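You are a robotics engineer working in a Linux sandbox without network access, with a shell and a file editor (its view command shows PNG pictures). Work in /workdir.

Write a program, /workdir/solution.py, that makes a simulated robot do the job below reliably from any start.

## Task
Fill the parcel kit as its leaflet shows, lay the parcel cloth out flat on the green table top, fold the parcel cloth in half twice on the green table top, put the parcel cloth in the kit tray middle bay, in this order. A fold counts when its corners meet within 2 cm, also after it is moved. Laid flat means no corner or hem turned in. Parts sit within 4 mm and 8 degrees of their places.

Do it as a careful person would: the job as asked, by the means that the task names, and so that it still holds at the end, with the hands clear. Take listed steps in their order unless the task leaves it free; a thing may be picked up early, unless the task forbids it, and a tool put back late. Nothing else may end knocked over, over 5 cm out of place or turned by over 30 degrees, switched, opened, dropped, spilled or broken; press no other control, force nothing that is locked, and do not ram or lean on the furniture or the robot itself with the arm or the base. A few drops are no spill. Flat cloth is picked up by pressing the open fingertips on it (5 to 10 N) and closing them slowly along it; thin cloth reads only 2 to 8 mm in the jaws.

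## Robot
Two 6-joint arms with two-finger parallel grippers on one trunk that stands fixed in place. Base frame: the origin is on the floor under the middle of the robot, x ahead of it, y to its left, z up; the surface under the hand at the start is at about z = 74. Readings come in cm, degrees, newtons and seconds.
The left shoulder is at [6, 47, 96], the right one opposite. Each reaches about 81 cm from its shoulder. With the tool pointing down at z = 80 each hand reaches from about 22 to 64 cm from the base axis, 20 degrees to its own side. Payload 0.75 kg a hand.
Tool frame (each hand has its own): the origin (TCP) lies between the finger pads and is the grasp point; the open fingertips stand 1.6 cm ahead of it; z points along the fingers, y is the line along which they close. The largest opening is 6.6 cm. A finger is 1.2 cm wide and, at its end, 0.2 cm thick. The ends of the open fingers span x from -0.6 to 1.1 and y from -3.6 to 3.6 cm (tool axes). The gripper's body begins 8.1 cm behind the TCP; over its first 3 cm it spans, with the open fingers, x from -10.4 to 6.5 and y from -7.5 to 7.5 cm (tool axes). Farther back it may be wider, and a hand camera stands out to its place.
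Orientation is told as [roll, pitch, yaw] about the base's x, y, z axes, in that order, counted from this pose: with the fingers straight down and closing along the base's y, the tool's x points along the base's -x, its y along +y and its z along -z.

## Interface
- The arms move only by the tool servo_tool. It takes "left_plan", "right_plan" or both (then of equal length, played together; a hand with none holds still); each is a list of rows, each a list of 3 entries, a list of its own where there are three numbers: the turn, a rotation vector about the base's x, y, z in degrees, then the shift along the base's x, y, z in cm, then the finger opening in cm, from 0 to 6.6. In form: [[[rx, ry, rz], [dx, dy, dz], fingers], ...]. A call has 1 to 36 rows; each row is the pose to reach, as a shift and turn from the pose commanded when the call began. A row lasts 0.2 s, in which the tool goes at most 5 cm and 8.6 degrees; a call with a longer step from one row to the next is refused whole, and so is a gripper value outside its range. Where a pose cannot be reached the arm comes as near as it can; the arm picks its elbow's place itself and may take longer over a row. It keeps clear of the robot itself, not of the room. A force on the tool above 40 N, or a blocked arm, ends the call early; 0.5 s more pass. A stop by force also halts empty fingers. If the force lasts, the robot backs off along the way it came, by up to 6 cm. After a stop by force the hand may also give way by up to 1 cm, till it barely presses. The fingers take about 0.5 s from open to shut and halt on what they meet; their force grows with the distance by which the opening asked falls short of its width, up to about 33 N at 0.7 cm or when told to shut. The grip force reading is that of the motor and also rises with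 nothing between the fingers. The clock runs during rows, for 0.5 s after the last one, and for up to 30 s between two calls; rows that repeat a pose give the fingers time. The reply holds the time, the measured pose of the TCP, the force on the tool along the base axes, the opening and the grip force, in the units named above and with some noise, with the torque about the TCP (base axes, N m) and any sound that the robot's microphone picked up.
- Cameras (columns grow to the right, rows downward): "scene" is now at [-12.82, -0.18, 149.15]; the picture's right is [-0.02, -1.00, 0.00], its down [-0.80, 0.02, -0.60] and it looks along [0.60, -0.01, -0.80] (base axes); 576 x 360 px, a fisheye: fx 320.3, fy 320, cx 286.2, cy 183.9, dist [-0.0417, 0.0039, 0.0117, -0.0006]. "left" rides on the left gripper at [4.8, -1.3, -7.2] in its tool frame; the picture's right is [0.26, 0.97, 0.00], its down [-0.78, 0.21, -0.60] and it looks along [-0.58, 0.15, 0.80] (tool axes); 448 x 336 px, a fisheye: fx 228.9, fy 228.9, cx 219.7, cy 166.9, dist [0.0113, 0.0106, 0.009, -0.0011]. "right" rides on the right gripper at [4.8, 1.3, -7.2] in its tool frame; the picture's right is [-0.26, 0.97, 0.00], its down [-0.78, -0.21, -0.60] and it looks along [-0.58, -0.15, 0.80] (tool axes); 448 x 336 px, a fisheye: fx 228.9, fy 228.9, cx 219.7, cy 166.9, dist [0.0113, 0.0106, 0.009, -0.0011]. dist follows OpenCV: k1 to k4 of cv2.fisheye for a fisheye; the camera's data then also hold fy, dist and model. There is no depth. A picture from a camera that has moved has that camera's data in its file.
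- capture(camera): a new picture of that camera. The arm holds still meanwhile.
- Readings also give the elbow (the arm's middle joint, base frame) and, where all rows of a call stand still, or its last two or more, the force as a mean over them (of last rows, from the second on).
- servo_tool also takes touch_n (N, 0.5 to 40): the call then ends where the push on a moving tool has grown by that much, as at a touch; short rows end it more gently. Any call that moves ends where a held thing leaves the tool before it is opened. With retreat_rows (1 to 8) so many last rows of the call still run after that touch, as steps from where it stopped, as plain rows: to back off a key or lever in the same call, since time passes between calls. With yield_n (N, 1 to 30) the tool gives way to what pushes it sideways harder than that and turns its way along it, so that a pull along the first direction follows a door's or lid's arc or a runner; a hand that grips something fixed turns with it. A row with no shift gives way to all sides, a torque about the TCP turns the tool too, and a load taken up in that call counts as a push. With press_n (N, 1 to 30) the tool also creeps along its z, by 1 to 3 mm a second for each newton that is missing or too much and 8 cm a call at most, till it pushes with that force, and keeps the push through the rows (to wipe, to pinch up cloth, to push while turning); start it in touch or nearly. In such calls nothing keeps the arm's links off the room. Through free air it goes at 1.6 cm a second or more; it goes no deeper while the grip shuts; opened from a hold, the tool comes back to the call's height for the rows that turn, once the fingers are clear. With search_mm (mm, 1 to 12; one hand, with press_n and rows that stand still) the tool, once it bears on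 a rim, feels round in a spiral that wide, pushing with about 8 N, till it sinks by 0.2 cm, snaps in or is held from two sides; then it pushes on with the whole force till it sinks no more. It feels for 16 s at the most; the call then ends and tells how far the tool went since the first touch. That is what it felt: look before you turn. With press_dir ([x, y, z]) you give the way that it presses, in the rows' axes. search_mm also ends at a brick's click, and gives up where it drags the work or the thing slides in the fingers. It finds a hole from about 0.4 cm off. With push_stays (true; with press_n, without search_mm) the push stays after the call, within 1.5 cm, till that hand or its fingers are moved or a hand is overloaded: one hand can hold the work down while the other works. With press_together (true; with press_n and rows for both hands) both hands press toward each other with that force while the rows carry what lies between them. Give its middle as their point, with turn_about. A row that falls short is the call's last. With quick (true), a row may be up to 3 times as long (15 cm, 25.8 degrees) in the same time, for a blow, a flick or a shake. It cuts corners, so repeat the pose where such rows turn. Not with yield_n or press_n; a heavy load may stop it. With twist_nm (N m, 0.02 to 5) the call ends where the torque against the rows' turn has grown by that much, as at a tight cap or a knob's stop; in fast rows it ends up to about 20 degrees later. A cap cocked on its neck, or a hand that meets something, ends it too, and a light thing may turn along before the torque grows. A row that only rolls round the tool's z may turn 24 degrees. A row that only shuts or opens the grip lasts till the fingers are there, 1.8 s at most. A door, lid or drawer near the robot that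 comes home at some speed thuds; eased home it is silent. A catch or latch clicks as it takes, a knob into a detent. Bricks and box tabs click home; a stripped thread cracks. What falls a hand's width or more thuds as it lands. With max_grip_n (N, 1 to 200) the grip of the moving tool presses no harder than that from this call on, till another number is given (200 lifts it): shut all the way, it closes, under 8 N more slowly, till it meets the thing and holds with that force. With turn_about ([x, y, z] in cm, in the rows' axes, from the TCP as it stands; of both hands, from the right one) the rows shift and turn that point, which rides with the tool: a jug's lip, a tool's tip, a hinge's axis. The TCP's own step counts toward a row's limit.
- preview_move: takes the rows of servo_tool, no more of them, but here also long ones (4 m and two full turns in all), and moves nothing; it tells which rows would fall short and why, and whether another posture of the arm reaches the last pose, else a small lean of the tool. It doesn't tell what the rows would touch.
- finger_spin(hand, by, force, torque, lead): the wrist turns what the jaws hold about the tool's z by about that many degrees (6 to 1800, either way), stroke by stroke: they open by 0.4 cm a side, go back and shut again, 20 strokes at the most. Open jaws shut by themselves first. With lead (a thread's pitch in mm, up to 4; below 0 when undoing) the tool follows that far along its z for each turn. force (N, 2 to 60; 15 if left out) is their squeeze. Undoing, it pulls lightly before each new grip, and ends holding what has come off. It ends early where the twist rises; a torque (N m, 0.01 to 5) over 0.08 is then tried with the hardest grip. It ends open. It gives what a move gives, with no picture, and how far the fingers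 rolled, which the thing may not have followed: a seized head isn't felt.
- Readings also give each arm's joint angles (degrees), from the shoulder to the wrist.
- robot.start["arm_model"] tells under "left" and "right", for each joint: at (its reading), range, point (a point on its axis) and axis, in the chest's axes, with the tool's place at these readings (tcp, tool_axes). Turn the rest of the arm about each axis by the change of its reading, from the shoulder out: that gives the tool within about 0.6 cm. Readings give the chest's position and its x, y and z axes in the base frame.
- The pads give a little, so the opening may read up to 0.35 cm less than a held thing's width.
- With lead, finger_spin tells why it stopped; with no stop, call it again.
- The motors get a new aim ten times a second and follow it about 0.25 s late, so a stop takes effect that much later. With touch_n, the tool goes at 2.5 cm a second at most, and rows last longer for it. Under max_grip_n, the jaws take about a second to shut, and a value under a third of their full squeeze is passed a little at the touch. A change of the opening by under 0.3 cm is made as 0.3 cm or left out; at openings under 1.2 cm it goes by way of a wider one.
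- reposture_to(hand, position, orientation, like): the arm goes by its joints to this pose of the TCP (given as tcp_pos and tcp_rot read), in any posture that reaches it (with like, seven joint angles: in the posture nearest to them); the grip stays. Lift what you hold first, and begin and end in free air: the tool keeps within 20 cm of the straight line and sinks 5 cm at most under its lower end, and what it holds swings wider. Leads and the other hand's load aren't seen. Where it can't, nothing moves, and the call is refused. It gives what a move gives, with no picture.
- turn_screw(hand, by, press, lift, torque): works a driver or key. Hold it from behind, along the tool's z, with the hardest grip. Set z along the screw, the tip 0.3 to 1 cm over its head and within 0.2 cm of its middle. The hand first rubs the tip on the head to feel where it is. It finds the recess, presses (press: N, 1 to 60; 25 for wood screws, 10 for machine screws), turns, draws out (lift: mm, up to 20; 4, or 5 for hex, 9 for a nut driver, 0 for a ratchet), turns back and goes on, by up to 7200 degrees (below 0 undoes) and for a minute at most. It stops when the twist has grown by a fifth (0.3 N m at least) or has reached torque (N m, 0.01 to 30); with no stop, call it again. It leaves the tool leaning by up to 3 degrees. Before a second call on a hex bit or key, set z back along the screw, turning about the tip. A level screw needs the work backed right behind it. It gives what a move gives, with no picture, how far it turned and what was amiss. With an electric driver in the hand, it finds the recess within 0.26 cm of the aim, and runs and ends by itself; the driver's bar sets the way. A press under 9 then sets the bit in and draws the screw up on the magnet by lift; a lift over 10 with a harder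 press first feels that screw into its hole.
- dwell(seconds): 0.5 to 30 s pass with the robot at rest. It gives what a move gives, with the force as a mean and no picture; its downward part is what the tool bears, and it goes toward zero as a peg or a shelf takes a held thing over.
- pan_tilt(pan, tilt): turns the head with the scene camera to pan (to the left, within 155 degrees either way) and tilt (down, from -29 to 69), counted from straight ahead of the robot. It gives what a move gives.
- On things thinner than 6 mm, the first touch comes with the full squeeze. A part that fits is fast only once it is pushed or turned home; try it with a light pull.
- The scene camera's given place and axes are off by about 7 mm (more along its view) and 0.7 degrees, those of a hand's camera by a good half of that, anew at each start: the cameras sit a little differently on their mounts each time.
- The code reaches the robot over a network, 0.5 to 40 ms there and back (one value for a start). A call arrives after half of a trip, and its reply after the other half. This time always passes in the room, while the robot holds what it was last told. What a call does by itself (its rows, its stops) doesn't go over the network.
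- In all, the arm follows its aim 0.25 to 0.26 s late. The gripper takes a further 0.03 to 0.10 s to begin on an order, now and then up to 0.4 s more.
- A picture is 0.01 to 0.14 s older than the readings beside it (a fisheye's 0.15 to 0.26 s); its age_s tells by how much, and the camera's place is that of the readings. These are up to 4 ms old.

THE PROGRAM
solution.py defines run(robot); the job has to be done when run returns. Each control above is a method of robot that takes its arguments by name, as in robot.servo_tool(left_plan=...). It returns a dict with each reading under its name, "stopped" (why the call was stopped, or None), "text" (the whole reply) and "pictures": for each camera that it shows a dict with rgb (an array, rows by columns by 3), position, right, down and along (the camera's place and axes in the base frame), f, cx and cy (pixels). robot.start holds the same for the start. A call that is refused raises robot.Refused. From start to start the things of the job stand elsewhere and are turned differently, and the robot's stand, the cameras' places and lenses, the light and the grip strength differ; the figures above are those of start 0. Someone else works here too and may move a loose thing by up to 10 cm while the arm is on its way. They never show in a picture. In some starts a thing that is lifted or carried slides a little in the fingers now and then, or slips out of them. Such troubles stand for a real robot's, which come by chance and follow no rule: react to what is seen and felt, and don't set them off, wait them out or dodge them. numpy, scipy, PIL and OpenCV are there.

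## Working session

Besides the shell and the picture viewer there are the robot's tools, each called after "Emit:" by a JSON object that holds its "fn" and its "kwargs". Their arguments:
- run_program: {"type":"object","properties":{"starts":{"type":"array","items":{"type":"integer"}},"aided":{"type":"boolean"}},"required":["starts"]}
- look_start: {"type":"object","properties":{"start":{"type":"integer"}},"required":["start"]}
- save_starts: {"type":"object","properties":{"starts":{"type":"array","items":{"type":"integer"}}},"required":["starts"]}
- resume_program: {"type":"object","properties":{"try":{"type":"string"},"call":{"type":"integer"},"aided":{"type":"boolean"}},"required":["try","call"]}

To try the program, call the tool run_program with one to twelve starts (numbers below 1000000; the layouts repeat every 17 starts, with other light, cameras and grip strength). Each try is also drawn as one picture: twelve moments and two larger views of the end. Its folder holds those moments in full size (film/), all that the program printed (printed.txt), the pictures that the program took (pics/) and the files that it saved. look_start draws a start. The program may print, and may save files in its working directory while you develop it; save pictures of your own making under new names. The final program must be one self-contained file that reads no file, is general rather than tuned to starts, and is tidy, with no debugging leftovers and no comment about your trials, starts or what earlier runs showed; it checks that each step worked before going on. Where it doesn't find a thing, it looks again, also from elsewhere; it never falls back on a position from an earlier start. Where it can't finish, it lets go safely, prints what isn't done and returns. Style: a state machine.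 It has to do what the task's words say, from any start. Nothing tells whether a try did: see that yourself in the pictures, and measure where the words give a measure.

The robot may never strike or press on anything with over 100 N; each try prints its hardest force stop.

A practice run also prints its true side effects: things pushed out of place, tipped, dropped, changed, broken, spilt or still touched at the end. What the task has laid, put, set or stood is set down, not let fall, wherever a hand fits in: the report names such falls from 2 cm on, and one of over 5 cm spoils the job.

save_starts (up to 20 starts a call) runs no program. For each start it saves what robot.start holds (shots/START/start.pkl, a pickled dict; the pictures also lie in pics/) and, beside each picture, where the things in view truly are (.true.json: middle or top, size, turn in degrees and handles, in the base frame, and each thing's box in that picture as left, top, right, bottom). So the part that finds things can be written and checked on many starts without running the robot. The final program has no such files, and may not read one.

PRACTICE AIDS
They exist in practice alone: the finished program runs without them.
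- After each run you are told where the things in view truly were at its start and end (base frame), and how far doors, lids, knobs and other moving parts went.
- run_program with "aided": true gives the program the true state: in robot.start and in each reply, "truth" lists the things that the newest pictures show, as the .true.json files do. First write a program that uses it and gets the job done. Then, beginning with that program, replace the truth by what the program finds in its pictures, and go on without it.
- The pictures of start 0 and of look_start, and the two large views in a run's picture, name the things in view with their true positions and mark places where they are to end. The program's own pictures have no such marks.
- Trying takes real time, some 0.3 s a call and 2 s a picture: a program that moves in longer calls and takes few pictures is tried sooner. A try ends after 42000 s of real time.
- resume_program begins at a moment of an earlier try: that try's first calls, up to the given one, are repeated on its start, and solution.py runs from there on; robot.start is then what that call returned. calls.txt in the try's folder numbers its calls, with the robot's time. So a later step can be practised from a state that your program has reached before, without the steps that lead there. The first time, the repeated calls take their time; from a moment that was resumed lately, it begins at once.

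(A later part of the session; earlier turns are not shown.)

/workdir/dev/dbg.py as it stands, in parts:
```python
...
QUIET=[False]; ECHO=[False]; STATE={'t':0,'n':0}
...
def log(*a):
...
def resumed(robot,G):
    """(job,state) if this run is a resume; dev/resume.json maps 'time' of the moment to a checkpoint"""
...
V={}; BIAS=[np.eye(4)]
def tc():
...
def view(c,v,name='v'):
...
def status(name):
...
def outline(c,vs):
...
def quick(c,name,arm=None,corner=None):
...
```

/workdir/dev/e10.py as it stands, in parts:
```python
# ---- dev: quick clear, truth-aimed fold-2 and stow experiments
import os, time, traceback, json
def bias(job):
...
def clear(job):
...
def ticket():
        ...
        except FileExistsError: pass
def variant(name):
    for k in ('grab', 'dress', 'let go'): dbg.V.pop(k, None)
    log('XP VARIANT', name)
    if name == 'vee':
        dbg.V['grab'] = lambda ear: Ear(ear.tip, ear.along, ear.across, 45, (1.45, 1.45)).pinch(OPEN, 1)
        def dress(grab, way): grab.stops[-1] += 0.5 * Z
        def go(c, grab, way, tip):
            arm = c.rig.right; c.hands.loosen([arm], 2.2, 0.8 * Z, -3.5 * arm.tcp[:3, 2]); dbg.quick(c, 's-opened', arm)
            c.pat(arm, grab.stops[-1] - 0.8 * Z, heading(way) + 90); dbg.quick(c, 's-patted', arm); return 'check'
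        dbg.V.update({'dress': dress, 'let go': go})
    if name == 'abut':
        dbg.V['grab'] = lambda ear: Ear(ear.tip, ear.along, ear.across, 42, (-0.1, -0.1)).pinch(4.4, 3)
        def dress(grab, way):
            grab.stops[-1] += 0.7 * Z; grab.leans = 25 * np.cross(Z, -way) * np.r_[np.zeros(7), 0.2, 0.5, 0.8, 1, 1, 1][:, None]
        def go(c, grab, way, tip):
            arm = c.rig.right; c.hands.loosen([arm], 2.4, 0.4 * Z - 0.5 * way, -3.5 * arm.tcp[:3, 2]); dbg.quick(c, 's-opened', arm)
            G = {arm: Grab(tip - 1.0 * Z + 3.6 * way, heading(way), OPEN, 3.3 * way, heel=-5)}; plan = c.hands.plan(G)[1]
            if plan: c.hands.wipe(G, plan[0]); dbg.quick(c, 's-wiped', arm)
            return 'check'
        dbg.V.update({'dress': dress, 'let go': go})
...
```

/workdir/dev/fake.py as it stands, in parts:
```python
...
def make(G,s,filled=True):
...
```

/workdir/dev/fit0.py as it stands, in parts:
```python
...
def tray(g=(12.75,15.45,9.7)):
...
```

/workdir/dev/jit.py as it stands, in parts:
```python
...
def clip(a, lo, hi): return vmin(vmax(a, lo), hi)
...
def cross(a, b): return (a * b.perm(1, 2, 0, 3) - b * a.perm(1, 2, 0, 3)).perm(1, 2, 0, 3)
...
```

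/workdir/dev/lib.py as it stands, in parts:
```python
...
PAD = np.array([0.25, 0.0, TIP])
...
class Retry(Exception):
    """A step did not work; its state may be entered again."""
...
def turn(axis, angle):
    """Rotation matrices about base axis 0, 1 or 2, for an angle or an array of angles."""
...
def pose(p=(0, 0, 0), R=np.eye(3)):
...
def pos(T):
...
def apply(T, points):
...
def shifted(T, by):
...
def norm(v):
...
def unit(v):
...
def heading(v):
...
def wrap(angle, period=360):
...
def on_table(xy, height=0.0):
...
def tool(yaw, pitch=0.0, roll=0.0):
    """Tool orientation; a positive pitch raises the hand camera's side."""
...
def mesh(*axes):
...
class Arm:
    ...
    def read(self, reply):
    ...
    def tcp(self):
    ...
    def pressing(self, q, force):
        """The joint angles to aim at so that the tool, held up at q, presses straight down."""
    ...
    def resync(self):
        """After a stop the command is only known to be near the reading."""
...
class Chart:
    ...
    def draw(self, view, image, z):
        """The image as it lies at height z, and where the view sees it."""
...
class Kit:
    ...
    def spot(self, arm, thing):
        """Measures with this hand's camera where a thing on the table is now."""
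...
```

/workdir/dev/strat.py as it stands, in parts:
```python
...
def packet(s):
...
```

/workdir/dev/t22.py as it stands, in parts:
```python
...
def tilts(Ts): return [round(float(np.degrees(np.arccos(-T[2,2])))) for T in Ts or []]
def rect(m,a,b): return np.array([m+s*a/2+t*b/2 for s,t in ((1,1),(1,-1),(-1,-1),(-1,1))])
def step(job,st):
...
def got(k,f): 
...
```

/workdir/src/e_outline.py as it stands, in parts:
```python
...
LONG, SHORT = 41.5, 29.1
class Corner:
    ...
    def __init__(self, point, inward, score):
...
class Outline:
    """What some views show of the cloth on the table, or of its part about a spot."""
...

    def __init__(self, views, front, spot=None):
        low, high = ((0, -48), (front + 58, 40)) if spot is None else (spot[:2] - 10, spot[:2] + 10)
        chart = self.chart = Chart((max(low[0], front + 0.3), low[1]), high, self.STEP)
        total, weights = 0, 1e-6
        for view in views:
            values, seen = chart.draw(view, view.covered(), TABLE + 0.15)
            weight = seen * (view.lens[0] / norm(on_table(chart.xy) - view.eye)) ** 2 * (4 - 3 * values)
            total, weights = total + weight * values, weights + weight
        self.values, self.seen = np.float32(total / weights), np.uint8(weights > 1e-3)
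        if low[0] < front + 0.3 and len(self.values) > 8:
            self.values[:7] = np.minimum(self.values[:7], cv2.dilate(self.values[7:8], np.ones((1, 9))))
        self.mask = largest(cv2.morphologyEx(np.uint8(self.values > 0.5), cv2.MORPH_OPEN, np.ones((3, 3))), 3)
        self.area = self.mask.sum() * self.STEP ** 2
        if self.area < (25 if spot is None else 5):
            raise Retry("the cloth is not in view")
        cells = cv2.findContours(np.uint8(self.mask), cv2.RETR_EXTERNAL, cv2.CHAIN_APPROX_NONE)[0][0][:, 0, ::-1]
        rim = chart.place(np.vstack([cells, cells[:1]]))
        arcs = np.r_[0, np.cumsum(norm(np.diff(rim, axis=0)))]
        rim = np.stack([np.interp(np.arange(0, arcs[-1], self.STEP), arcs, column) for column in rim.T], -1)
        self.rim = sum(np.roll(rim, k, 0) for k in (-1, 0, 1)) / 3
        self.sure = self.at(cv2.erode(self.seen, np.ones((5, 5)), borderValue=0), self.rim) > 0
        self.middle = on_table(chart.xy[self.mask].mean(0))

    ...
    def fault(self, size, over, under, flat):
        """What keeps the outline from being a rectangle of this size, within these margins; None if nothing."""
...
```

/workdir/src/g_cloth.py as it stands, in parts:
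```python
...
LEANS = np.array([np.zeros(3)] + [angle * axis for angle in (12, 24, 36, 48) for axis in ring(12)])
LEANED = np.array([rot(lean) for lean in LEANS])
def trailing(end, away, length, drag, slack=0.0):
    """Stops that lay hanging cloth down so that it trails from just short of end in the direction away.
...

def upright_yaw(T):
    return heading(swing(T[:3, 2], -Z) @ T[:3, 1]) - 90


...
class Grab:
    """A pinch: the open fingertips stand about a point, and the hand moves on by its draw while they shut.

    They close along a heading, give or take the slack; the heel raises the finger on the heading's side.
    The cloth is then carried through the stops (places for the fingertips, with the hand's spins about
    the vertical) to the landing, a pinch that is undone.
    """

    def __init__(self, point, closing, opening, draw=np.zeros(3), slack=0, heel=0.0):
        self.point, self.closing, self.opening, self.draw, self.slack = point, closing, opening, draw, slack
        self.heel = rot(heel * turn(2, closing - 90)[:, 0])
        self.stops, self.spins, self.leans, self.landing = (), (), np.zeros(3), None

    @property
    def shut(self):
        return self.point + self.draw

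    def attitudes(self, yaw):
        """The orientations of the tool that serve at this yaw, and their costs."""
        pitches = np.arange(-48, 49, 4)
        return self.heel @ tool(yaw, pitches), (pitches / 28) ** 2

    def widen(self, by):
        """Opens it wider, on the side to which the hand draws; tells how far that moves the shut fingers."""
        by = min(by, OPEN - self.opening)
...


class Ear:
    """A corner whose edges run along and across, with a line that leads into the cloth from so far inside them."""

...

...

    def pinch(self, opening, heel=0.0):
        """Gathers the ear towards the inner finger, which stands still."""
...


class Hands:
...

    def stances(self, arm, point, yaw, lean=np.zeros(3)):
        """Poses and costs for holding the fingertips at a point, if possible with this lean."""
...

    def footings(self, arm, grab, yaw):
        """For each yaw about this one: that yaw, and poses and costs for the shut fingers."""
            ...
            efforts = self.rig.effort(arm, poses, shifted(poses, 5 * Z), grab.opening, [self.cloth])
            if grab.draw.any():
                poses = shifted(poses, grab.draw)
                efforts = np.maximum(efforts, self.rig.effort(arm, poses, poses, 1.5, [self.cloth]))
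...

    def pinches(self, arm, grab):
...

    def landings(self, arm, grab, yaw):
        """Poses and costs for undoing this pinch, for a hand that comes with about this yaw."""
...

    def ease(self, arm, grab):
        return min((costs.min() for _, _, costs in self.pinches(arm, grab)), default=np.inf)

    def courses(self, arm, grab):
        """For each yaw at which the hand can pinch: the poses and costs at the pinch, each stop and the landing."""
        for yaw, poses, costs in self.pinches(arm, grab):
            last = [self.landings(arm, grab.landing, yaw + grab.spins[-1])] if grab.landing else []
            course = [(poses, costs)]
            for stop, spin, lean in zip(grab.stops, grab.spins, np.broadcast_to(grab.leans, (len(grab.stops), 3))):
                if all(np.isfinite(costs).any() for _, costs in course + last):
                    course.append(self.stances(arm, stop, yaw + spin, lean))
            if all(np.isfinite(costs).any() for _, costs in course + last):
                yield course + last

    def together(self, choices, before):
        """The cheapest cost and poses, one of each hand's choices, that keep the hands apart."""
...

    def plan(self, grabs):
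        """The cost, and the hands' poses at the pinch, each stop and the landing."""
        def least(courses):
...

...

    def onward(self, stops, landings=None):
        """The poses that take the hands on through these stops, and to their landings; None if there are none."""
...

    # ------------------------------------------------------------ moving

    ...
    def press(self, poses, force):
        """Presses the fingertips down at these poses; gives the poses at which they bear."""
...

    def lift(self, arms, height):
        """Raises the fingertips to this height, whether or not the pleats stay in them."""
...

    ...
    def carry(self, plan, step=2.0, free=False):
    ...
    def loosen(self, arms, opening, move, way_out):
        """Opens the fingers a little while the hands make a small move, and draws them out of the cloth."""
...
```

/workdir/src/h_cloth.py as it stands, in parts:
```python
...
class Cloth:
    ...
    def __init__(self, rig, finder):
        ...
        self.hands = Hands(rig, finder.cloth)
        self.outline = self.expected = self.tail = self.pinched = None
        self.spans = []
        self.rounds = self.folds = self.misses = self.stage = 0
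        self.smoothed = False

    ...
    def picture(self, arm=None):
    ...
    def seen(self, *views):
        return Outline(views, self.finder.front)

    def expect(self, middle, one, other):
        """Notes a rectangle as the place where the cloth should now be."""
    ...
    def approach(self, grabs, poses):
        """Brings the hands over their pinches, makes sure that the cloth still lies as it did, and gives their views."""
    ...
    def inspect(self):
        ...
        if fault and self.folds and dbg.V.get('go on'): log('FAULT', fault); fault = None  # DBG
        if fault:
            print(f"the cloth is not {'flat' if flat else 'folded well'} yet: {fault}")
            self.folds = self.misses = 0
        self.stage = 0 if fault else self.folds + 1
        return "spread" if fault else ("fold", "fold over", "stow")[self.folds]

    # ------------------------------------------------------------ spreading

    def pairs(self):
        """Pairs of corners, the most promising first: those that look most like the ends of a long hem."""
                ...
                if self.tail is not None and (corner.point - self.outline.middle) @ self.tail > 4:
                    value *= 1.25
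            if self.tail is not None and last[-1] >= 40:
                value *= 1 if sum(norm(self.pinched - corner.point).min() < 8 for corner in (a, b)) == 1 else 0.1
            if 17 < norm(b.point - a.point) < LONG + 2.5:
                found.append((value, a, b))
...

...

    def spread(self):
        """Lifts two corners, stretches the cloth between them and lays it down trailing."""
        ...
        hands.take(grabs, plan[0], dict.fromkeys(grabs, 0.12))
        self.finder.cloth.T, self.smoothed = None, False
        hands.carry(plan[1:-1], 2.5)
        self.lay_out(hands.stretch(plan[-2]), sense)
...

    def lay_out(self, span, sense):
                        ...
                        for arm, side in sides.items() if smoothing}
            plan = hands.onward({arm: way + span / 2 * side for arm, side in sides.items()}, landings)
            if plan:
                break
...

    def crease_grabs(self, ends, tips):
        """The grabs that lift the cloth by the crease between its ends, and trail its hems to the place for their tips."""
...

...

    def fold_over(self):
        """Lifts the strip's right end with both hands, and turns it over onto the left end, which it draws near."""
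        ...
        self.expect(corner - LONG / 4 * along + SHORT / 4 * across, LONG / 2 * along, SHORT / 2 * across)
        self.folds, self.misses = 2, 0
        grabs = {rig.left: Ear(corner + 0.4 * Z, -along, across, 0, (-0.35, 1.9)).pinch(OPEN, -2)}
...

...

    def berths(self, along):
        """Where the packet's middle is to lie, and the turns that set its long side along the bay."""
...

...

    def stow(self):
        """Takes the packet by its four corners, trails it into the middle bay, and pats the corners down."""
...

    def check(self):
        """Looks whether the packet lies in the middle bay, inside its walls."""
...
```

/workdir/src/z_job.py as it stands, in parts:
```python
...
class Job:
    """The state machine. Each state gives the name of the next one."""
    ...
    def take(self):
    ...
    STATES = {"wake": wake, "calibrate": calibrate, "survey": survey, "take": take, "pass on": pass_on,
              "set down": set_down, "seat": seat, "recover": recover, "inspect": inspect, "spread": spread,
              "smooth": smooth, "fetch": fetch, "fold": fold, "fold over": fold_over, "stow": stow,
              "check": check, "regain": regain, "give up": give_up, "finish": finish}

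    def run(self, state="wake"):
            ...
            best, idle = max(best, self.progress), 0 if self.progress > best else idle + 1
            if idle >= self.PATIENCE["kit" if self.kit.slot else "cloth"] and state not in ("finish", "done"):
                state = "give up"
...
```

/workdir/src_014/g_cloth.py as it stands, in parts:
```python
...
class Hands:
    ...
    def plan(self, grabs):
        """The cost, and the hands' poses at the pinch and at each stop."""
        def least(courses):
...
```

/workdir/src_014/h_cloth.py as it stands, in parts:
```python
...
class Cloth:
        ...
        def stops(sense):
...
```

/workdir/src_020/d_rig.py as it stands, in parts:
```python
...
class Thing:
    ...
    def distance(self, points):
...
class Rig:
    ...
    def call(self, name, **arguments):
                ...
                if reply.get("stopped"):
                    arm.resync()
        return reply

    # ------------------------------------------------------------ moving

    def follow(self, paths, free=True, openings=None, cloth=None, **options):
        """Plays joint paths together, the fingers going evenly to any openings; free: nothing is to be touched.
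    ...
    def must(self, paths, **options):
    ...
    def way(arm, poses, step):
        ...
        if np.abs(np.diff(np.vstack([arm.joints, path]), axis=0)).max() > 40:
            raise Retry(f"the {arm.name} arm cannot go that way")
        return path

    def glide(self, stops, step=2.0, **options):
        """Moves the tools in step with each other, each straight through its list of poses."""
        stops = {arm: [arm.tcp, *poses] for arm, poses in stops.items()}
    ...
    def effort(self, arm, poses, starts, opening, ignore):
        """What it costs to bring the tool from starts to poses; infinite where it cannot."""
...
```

View /workdir/pics/a.png

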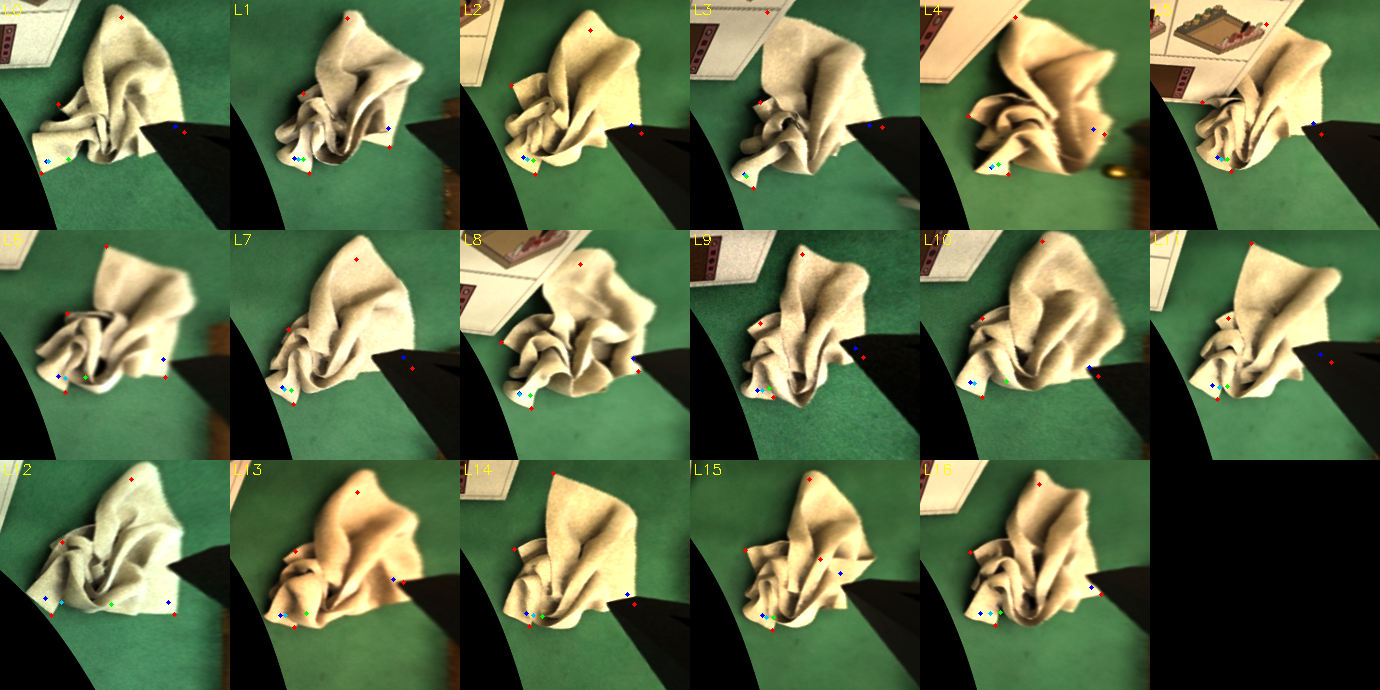

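```bash
cd /workdir; cp -r src src_021; python3 - <<'E'
import re
def sub(f,a,b,n=1):
    s=open('src/'+f).read(); assert s.count(a)>=1,(f,a); open('src/'+f,'w').write(s.replace(a,b) if n==0 else s.replace(a,b,n))
def cut(f,a,b,new):
    s=open('src/'+f).read(); i=s.index(a); j=s.index(b,i) if b else len(s); open('src/'+f,'w').write(s[:i]+new+s[j:])
# rig
sub('d_rig.py','''    def glide(self, stops, step=2.0, **options):
        """Moves the tools in step with each other, each straight through its list of poses."""''','''    def glide(self, stops, step=2.0, force=0, **options):
        """Moves the tools in step with each other, each straight through its list of poses, pressing down with any force."""''')
sub('d_rig.py','''                raise Retry(f"the {arm.name} arm cannot go that way")
        self.must(paths, **options)
''','''                raise Retry(f"the {arm.name} arm cannot go that way")
            if force:
                paths[arm] = np.array([arm.pressing(q, force) for q in paths[arm]])
        self.must(paths, **options)
''')
sub('d_rig.py','''                    arm.resync()
        return reply
''','''                    arm.resync()
        dbg.trace(self, name)  # DBG
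        return reply
''')
# outline
sub('e_outline.py','''    def __init__(self, views, front, spot=None):
        low, high = ((0, -48), (front + 58, 40)) if spot is None else (spot[:2] - 10, spot[:2] + 10)''','''    def __init__(self, views, front, spot=None, right=-48):
        low, high = ((0, right), (front + 60, 40)) if spot is None else (spot[:2] - 10, spot[:2] + 10)''')
# hands
sub('g_cloth.py','''    The cloth is then carried through the stops (places for the fingertips, with the hand's spins about
    the vertical) to the landing, a pinch that is undone.
''','''    The cloth is then taken through the stops, with the hand's spins about the vertical; a stop is a
    place for the fingertips in the air, or another grab on the table.
''')
sub('g_cloth.py','self.stops, self.spins, self.leans, self.landing = (), (), np.zeros(3), None','self.stops, self.spins = (), ()')
cut('g_cloth.py','    def stances(self','    def footings','''    def stances(self, arm, stop, yaw):
        """Poses and costs at a stop, for a hand that comes with about this yaw."""
        if isinstance(stop, Grab):
            _, poses, costs = zip(*self.footings(arm, stop, yaw + wrap(stop.closing + 90 - yaw, 180)))
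            return np.concatenate(poses), np.concatenate(costs)
        R = LEANED @ tool(yaw)
        poses = pose(stop - R @ PAD, R)
        return poses, (norm(LEANS) / 30) ** 2 + self.rig.effort(arm, poses, poses, 1.5, [self.cloth])

''')
cut('g_cloth.py','    def landings(self','    def ease','')
cut('g_cloth.py','    def courses(self','    def together','''    def courses(self, arm, grab):
        """For each yaw at which the hand can pinch: the poses and costs at the pinch and at each stop."""
        for yaw, poses, costs in self.pinches(arm, grab):
            course = [(poses, costs)]
            for stop, spin in zip(grab.stops, grab.spins):
                course.append(self.stances(arm, stop, yaw + spin))
                if not np.isfinite(course[-1][1]).any():
                    break
            else:
                yield course

''')
sub('g_cloth.py','''the hands' poses at the pinch, each stop and the landing."""''','''the hands' poses at the pinch and at each stop."""''')
cut('g_cloth.py','    def onward(self','    # ------------------------------------------------------------ moving','''    def onward(self, stops):
        """The poses that take the hands on through these stops; None if there are none."""
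        plan = [{arm: arm.tcp for arm in stops}]
        for own in zip(*stops.values()):
            choices = {arm: self.stances(arm, stop, upright_yaw(arm.tcp)) for arm, stop in zip(stops, own)}
            plan.append(self.together(choices, plan[-1])[1])
            if not plan[-1]:
                return None
        return plan[1:]

''')
sub('g_cloth.py','''    def lift(self, arms, height):''','''    def drag(self, plan, force):
        """Presses the fingertips on the cloth at the plan's first poses, and slides it along through the others."""
        self.press(plan[0], force)
        for before, poses in zip(plan, plan[1:]):
            self.rig.glide({arm: [shifted(T, (arm.tcp - before[arm])[2, 3] * Z)] for arm, T in poses.items()},
                           1.8, force, free=False, cloth="pressed")
            log('dragged', [(pos(a.tcp) - pos(T), a.force, np.degrees(np.arccos(-T[2, 2]))) for a, T in poses.items()])  # DBG
        self.lift(plan[0], 7)

    def lift(self, arms, height):''')
sub('g_cloth.py','''class Ear:''','''def skid(points, closings, opening, slack=0):
    """A grab that is not shut, but slides on the table through these points."""
    grab, *stops = (Grab(point, closing, opening, slack=slack) for point, closing in zip(points, closings))
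    grab.stops, grab.spins = stops, np.array(closings[1:]) - closings[0]
    return grab


class Ear:''')
sub('g_cloth.py','''            if grab.draw.any():
                poses = shifted(poses, grab.draw)''','''            if grab.draw.any():
                poses = shifted(poses, grab.draw)''')
# cloth
f='h_cloth.py'
sub(f,'self.outline = self.expected = self.tail = self.pinched = None','self.outline = self.expected = self.tail = self.pinched = self.bared = self.closed = None')
sub(f,'return Outline(views, self.finder.front)','return Outline(views, self.finder.front, right=min(-48, self.finder.tray.T[1, 3] - 14))')
sub(f,'''        return "spread" if fault else ("fold", "fold over", "stow")[self.folds]
''','''        if fault:
            return "spread" if self.rounds else "draw out"
        return ("fold", "fold over", "stow")[self.folds]
''')
sub(f,'''    def pairs(self):''','''    def draw_out(self):
        """Drags the heap's near lobes apart and towards the robot, which bares the corners that lie in them."""
        hands, points = self.hands, self.outline.chart.xy[self.outline.mask]
        self.rounds += 1
        for near, aside in itertools.product((max(29, self.finder.front + 9), 34), (0, -4)):
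            ends = on_table((near, max(5 + aside, self.wall + 24))) + np.outer((1, -1), dbg.V.get('span', 33) / 2 * Y)
            grabs = {}
            for arm, outward, end in zip(self.rig.arms, (150, -127), ends):
                reach = points @ turn(2, outward)[:2, 0]
                start = on_table(points[reach > reach.max() - 3].mean(0))
                way = start + np.array([(0, 0, 0), (0.15, 0.35, 0), (0.35, 0.7, 0), (0.65, 0.92, 0), (1, 1, 0)]) * (end - start)
                grabs[arm] = skid(way, heading(way - arm.shoulder) + 90, 1.8, 30)
            cost, plan = hands.plan(grabs)
            log('draw way', [g.point[:2] for g in grabs.values()], ends[:, :2].tolist(), cost)  # DBG
            if plan:
                self.approach(grabs, plan[0])
                hands.drag(plan, 7)
                self.bared = ends
                self.expect(ends.mean(0) + 11 * X, 28 * X, 38 * Y)
                return "inspect"
        return "spread"

    def pairs(self):''')
sub(f,'''                    value *= 1.25
''','''                    value *= 1.25
                if self.bared is not None and norm(self.bared - corner.point).min() < 6:
                    value *= 2
''')
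sub(f,'''        self.finder.cloth.T, self.smoothed = None, False
''','''        self.finder.cloth.T, self.bared, self.smoothed = None, None, False
''')
sub(f,'''            plan = hands.onward({arm: way + span / 2 * side for arm, side in sides.items()}, landings)
''','''            plan = hands.onward({arm: [*(way + span / 2 * side), *([landings[arm]] if smoothing else [])]
                                 for arm, side in sides.items()})
''')
cut(f,'    def crease_grabs','    def fold_over','''    def crease_grabs(self, ends, opening, way, lift):
        """The grabs that lift the cloth by the crease between its ends, and take the crease's middle along a way."""
        across, grabs = unit(ends[0] - ends[1]), {}
        swivel, half = wrap(90 - heading(across)), norm(ends[0] - ends[1]) / 2 - dbg.V.get('inset', 2.6)
        for arm, sense in zip(self.rig.arms, (1, -1)):
            grab = grabs[arm] = Grab(ends.mean(0) + sense * half * across, heading(across) + 90, opening)
            middle = ends.mean(0) + lift * Z
            grab.stops = np.vstack([middle + sense * half * across, (middle + way[0]) / 2 + sense * half * turn(2, swivel / 2) @ across,
                                    way + sense * half * Y])
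            grab.spins = swivel * np.r_[0, 0.5, np.ones(len(way))]
        return grabs

    def lift_crease(self, grabs, plan, least, onward):
        """Pinches the crease, lays the cloth down double along the plan, and lets go."""
        hands = self.hands
        self.approach(grabs, plan[0])
        dbg.status('before fold')  # DBG
        hands.take(grabs, plan[0], dict.fromkeys(grabs, least))
        self.finder.cloth.T = self.tail = None
        hands.carry(plan[1:4], 2.0)
        self.rig.call("dwell", seconds=0.5)
        dbg.scene(self, 'hanging')  # DBG
        hands.carry(plan[4:6], 1.5)
        dbg.scene(self, 'grazed')  # DBG
        hands.carry(plan[6:], 1.5)
        hands.loosen(grabs, 3.0, 0.1 * Z, 2.5 * (onward + Z))

    def fold(self):
        """Pinches the cloth at both ends of the crease, lifts it so that it hangs double, and lays it down trailing."""
        quad, opening = self.outline.quad(), dbg.V.get('opening', 5.5)
        middles = (quad + np.roll(quad, -1, 0)) / 2
        ends = max((middles[::2], middles[1::2]), key=lambda ends: norm(ends[0] - ends[1]))
        hang = (SHORT - opening) / 2
        for x, y in itertools.product((0, 1.5, -1.5), dbg.V.get('fold y', (13.5, 11.5))):
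            tips = on_table((max(29.5, self.finder.front + 6.5) + x, y))
            grabs = self.crease_grabs(ends[np.argsort(-ends[:, 1])], opening, grazing(tips, X, hang, tips[0] - 20.5), hang + 5.5)
            cost, plan = self.hands.plan(grabs)
            log('fold way', ends[:, :2].round(1).tolist(), tips[:2], cost)  # DBG
            if plan:
                break
        else:
            print("the hands do not reach the crease")
            return "spread"
        self.lift_crease(grabs, plan, 0.12, X)
        self.expect(tips + SHORT / 4 * X, SHORT / 2 * X, LONG * Y)
        self.folds = 1
        return "inspect"

    def fold_again(self):
        """Lifts the strip by its middle in the same way, and lays it down with its closed edge towards the robot."""
        quad = self.outline.quad()
        ends = np.array([row.mean(0) for row in np.split(quad[np.argsort(-quad[:, 0])], 2)]) - dbg.V.get('bias', 0.3) * Y
        hang = (LONG - 6.2) / 2
        for x, y in itertools.product((50, 47), max(-3, self.wall + 13) + np.array([0, 3])):
            tips = on_table((x, y))
            grabs = self.crease_grabs(ends, 6.2, grazing(tips, -X, hang, 8), hang + 5.5)
            cost, plan = self.hands.plan(grabs)
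            log('fold again way', ends[:, :2].round(1).tolist(), tips[:2], cost, plan and list(plan[0].values()))  # DBG
            if plan:
                break
        else:
            return self.fold_over()
        self.lift_crease(grabs, plan, 0.28, -X)
        dbg.quick(self, 'folded')  # DBG
        self.expect(tips - LONG / 4 * X, LONG / 2 * X, SHORT / 2 * Y)
        self.folds, self.closed = 2, -X
        return "inspect"

''')
sub(f,'self.folds, self.misses = 2, 0','self.folds, self.closed = 2, -along')
sub(f,'self.rounds = self.folds = self.misses = self.stage = 0','self.rounds = self.folds = self.slides = self.stage = 0')
sub(f,'self.folds = self.misses = 0','self.folds = self.slides = 0')
cut(f,'    def berths','    def check','''    def packet(self):
        """The packet's corners, the middle of its closed edge, and the direction in which that edge faces."""
        quad = self.outline.quad()
        middles = (quad + np.roll(quad, -1, 0)) / 2
        k = (unit(middles - quad.mean(0)) @ self.closed).argmax()
        self.closed = unit(middles[k] - middles[k - 2])
        return quad, middles[k], self.closed

    def bay(self):
        """The middle of the tray on the table, and the direction along its bays towards the robot."""
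        T = self.finder.tray.T
        return on_table(pos(T)), -np.sign(T[0, 0]) * T[:3, 0]

    def slide(self):
        """Slides the packet round the tray to behind its far wall, turning its closed edge towards the middle bay."""
        hands, finder, arm = self.hands, self.finder, self.rig.right
        (quad, edge, closed), (centre, inward) = self.packet(), self.bay()
        middle, swivel = quad.mean(0), wrap(heading(inward) - heading(closed))
        goal = centre - (16.4 + norm(edge - middle)) * inward
        rim = np.vstack(np.linspace(quad, np.roll(quad, 1, 0), 6)) - middle
        shares = np.linspace(0, 1, 2 + int(norm(goal - middle) / 7))
        spins = swivel * np.minimum(shares / 0.8, 1)
        options = []
        for bend in (middle + goal) / 2 + mesh(*[np.linspace(0, 0.7, 8)] * 2, [0]) * norm(goal - middle):
            way = np.array([(1 - shares) ** 2, 2 * shares * (1 - shares), shares ** 2]).T @ (middle, bend, goal)
            swept = apply(pose(way + Z, turn(2, spins)), rim)[1:]
            gap = min(thing.distance(swept).min() for thing in (finder.tray, finder.leaflet))
            options.append((norm(np.diff(way, axis=0)).sum() / 8 - min(gap, 3), gap, way))
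        _, gap, way = min(options, key=lambda entry: entry[0])
        hold = dbg.V.get('hold', 0) * closed + 2.2 * np.cross(Z, closed)
        grab = skid(way + turn(2, spins) @ hold, heading(closed) + 90 + spins, 6.0)
        cost, plan = hands.plan({arm: grab})
        log('slide way', middle[:2], swivel, 'gap', gap, way[:, :2].round(0).tolist(), cost)  # DBG
        if not plan:
            raise Retry("the right hand cannot slide the packet")
        self.approach({arm: grab}, plan[0])
        dbg.quick(self, 'before slide')  # DBG
        hands.drag(plan, dbg.V.get('push', 7))
        dbg.quick(self, 'slid')  # DBG
        self.closed, self.slides = inward, self.slides + 1
        self.expect(goal, LONG / 2 * inward, SHORT / 2 * np.cross(Z, inward))
        return "inspect"

    def stow(self):
        """Pinches the packet's closed edge, and tows it over the far wall into the middle bay."""
        rig, hands, finder, arm = self.rig, self.hands, self.finder, self.rig.right
        finder.follow(finder.tray, rig.picture())
        (quad, edge, closed), (centre, inward) = self.packet(), self.bay()
        side, swivel = np.cross(Z, inward), wrap(heading(inward) - heading(closed))
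        beyond, aside = (centre - edge) @ inward, (quad.mean(0) - centre) @ side
        log('packet', beyond, aside, swivel)  # DBG
        if abs(beyond - 17.4) > 2.2 + self.slides / 4 or max(abs(aside), abs(swivel) / 7) > 1 + self.slides / 2:
            return "slide"
        grab = Ear(edge, -closed, np.cross(Z, closed), 0, (-0.65, 0)).pinch(dbg.V.get('ear', 5.5), 1.2)
        way = np.array([(-13, 7.5), (-6, 7), (0, 5.5), (4, 3.8), (11.3 - grab.opening + 0.5, 1.8)]) @ (inward, Z)
        grab.stops, grab.spins = np.vstack([grab.shut + 1.5 * inward + 6 * Z, centre + way]), swivel * np.r_[0, np.ones(5)]
        cost, plan = hands.plan({arm: grab})
        log('stow way', edge[:2], cost, plan and [plan[0][arm], plan[-1][arm]])  # DBG
        if not plan:
            raise Retry("the right hand cannot tow the packet into the tray")
        self.approach({arm: grab}, plan[0])
        dbg.quick(self, 's-before')  # DBG
        hands.take({arm: grab}, plan[0], {arm: 0.28}, 9)
        dbg.quick(self, 's-taken', arm)  # DBG
        finder.cloth.T = None
        hands.carry(plan[1:3], 1.5)
        dbg.scene(self, 's-raised')  # DBG
        hands.carry(plan[3:5], 1.5)
        dbg.scene(self, 's-half')  # DBG
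        hands.carry(plan[5:], 1.5)
        dbg.quick(self, 's-landed', arm)  # DBG
        hands.loosen([arm], 3.0, 1.2 * inward + 0.3 * Z, 3.5 * Z)
        dbg.quick(self, 's-opened')  # DBG
        return "check"

''')
sub('g_cloth.py','''def upright_yaw(T):''','''def grazing(tips, onward, length, run):
    """Stops that sweep hanging cloth over the table, from so far before the place for its tips, and then lay it down."""
    ahead = np.r_[-run, 2.5 - run, np.array([0.11, 0.47, 0.77, 0.93, 1]) * (length + 0.5)]
    heights = np.r_[length + 5.2, length + 2.8, np.array([0.84, 0.6, 0.3, 0.1, 0]) * length + 0.7]
    return tips + ahead[:, None] * onward + heights[:, None] * Z


def upright_yaw(T):''')
f='z_job.py'
sub(f,'''    def spread(self):''','''    def draw_out(self):
        return self.cloth.draw_out()

    def spread(self):''')
sub(f,'''    def stow(self):''','''    def slide(self):
        return self.cloth.slide()

    def stow(self):''')
sub(f,'''"inspect": inspect, "spread": spread,
              "smooth": smooth, "fetch": fetch, "fold": fold, "fold over": fold_over, "stow": stow,
              "check": check,''','''"inspect": inspect, "draw out": draw_out,
              "spread": spread, "smooth": smooth, "fetch": fetch, "fold": fold, "fold over": fold_over,
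              "slide": slide, "stow": stow, "check": check,''')
sub(f,'state not in ("finish", "done"):','state not in ("give up", "finish", "done"):')
E
cat >> dev/dbg.py <<'E'
def scene(c,name):
    if V.get('quick'): view(c,c.rig.picture(),name); quick(c,name)
def trace(rig,name):
    C=own() if V.get('trace') and name=='servo_tool' and not (ECHO[0] or QUIET[0]) else None
    if C is not None:
        import json
        with open('trace.txt','a') as f: f.write(json.dumps([STATE['n'],C.round(2).tolist(),[(a.tcp[:3,:3]@(.25,0,1.6)+a.tcp[:3,3]).round(2).tolist()+[a.width] for a in rig.arms],tc()['lies_open']])+'\n')
E
python3 - <<'E'
s=open('/workdir/dev/e10.py').read()
head=s[:s.index('def variant(name)')].replace('truth-aimed fold-2 and stow experiments','draw-out, fold and slide-and-tow experiments')
open('/workdir/dev/e11.py','w').write(head+'''
def true_flat():
    C, t = dbg.own(), dbg.tc()
    if C is None: return None
    d = lambda i, j: norm(C[i] - C[j])
    return min(d(0, 3), d(1, 2)) > 39.3 and min(d(0, 1), d(2, 3)) > 27.4 and t['lies_open'] > 0.93
def inspect(job):
    c = job.cloth
    if not hasattr(c, 'ticket'):
        k = c.ticket = ticket(); c.kind = 'AB'[k % 2]
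        c.V = {'opening': (5.5, 4.6)[k // 2 % 2], 'span': (33, 35.5)[k // 4 % 2], 'trace': 1} | ({'fold y': (5, 3), 'hold': -5} if c.kind == 'B' else {})
        log('XP VARIANT', c.kind, c.V)
    dbg.V.update(c.V)
    if c.kind == 'B': dbg.V['fold y'] = max(5, c.wall + 24) + np.array([0, -1.5])
    n = c.inspect()
    if c.folds == 0:
        flat = true_flat(); log('XP verdict', n, 'true flat', flat)
        rough = not c.outline.fault(c.SIZES[0], 2.2, 3.5, False)
        if n == 'fold' and flat is False and c.rounds < 4: n = 'spread'
        if n == 'spread' and (flat or rough and c.rounds >= 4): n = 'fold'
    return n
def fold_over(job):
    return job.cloth.fold_again() if job.cloth.kind == 'B' else job.cloth.fold_over()
def survey(job):
    job.survey(); bias(job); return 'clear'
CAP = 85
def run(robot):
    global T0
    if (again := dbg.resumed(robot, globals())): job, state = again
    else: job, state = Job(robot), 'wake'
    T0 = time.time(); dbg.V.update({'quick': 1, 'keep': 1, 'go on': 1})
    def wrap_state(name, f):
        def g(job):
            if time.time() - T0 > 60 * CAP and name not in ('finish', 'check', 'stow') or name == 'spread' and time.time() - T0 > 60 * (CAP - 25):
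                log('TIME UP'); dbg.status('end'); return 'done'
            try:
                n = f(job); log('did', name, 'min', (time.time() - T0) / 60)
                return n
            except Retry:
                if name == 'check': log('XP failed', traceback.format_exc()[-200:]); return 'finish'
                raise
            except Exception as e:
                log('EXCEPTION', traceback.format_exc()); raise Retry('EXCEPTION ' + repr(e)[:80])
        return g
    Job.STATES = {k: wrap_state(k, f) for k, f in (Job.STATES | {'clear': clear, 'survey': survey, 'inspect': inspect, 'fold over': fold_over}).items()}
    Job.PATIENCE = {'kit': 14, 'cloth': 30}; job.run(state); log('REAL MIN', (time.time() - T0) / 60, 'cpu', time.process_time())
''')
E
cat > dev/t49.py <<'E'
# the new cloth states on the kinematic stand-in with a drawn cloth
exec(open('/workdir/dev/t22.py').read().split('for s in eval')[0])
for s in eval(sys.argv[1]):
    job=fake.make(G,s); R=job.rig.robot; c=job.cloth; print('==',s,'front',job.finder.front,'board %.1f wall %.1f'%(c.board,c.wall),flush=True)
    c.hands.stretch=lambda p:36.8
    f=job.finder.front; least=f+(1.3 if f<20 else 2.5); near=np.clip(c.board-SHORT-4.4,least,max(23,least))
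    if 'heap' in sys.argv:
        t=next(t for t in R.truth if t['name']=='parcel cloth'); P=np.array(t['corners']+t['own_corners'])[:,:2]; R.poly=cv2.convexHull(np.float32(P))[:,0]
        step(job,'inspect'); print(step(job,'draw out'),got('draw way',lambda a:(a[1],a[3])),got('dragged',lambda a:[round(b[2]) for b in a[1]])); L.clear()
        if c.bared is not None:
            a,b=c.bared; R.poly=np.array([a+(-2,2,0),b+(-2,-2,0),b+(20,0,0),b+(27,10,0),a+(17,-6,0)]); step(job,'inspect'); print(step(job,'spread'),got('lay',lambda a:(a[1:8],tilts(a[8])))); L.clear()
    for kind in [k for k in 'AB' if k in sys.argv]:
        dbg.V.clear(); dbg.V.update({'fold y':max(5,c.wall+24)+np.array([0,-1.5]),'hold':-5} if kind=='B' else {}); c.folds=c.slides=0; c.rounds=1
        Rz=turn(2,float(s%5-2)*1.5); R.poly=rect(on_table((near+SHORT/2,9.3)),Rz@X*SHORT,Rz@Y*LONG); c.expect(R.poly.mean(0),X*SHORT,Y*LONG); c.tail=X; c.pinched=R.poly; c.spans=[36]
        c.smoothed=True; step(job,'inspect'); print(' ',kind,step(job,'fold'),got('fold way',lambda a:(a[2],a[3])),end=' '); t=[a[2] for a in L if a[0]=='fold way'][-1]; L.clear()
        R.poly=rect(on_table(t)+(SHORT/4-.4)*X,15*X,42.3*Y); step(job,'inspect')
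        if kind=='B': c.fold_over,keep=(lambda:'no'),c.fold_over; job.STATES['again']=lambda j:c.fold_again(); print(step(job,'again'),got('fold again way',lambda a:(a[2],a[3],tilts(a[4])))); c.fold_over=keep
        else: print(step(job,'fold over'),got('fold over way',lambda a:(a[2],a[3],tilts(a[4]))))
        L.clear()
        if c.folds!=2: continue
        R.poly=rect(on_table(c.expected.mean(0)),15.6*np.cross(Z,c.closed),21*c.closed); step(job,'inspect')
        print('   ',step(job,'stow')[:12],step(job,'slide'),got('slide way',lambda a:(a[1],a[4],a[6])),got('dragged',lambda a:round(a[1][0][2])),end=' '); L.clear()
        if not c.slides: print(); continue
        R.poly=rect(on_table(c.expected.mean(0)),15.6*np.cross(Z,c.closed),21*c.closed); step(job,'inspect')
        print(step(job,'stow'),got('packet',lambda a:a[1:]),got('stow way',lambda a:(a[2],tilts(a[3]))),step(job,'check')[:12]); L.clear()
E
python3 dev/build.py dev/e11.py && cd dev && time python3 t49.py "[0]" heap A B
```

```text
== 0 front 17.9 board 52.2 wall -17.4
the cloth is not flat yet: it measures 25.6 by 20.7 cm
draw out>RETRY the cloth is not in view 9cpu 5s ((([37.54 14.83] [42.88 -4.42]) 0.80)) ()
  A fold>inspect 1cpu 27s (([29.5 13.5] 1.50)) fold over>inspect 2cpu 44s ((7.10 3.66 (28 4)))
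    stow>slide 0 slide>inspect 1cpu 23s (([36.05  0.46] 3.08 1.59)) (20 24 24 20 16 8) stow>check 1cpu 30s ((16.39 -0.05 -0.04)) ((0.48 (4 0))) check>RETRY 
  B fold>inspect 1cpu 27s (([29.5  6.6] 1.53)) again>inspect 2cpu 32s (([50. -3.] 6.05 (4 32)))
    stow>slide 0 slide>inspect 1cpu 25s (([39.66 -2.95] 3.12 3.76)) (20 40 48 40 28 20) stow>check 1cpu 29s ((16.39 -0.05 -0.04)) ((0.48 (4 0))) check>RETRY 
real	0m32.330s
user	0m34.158s
sys	0m1.135s
```

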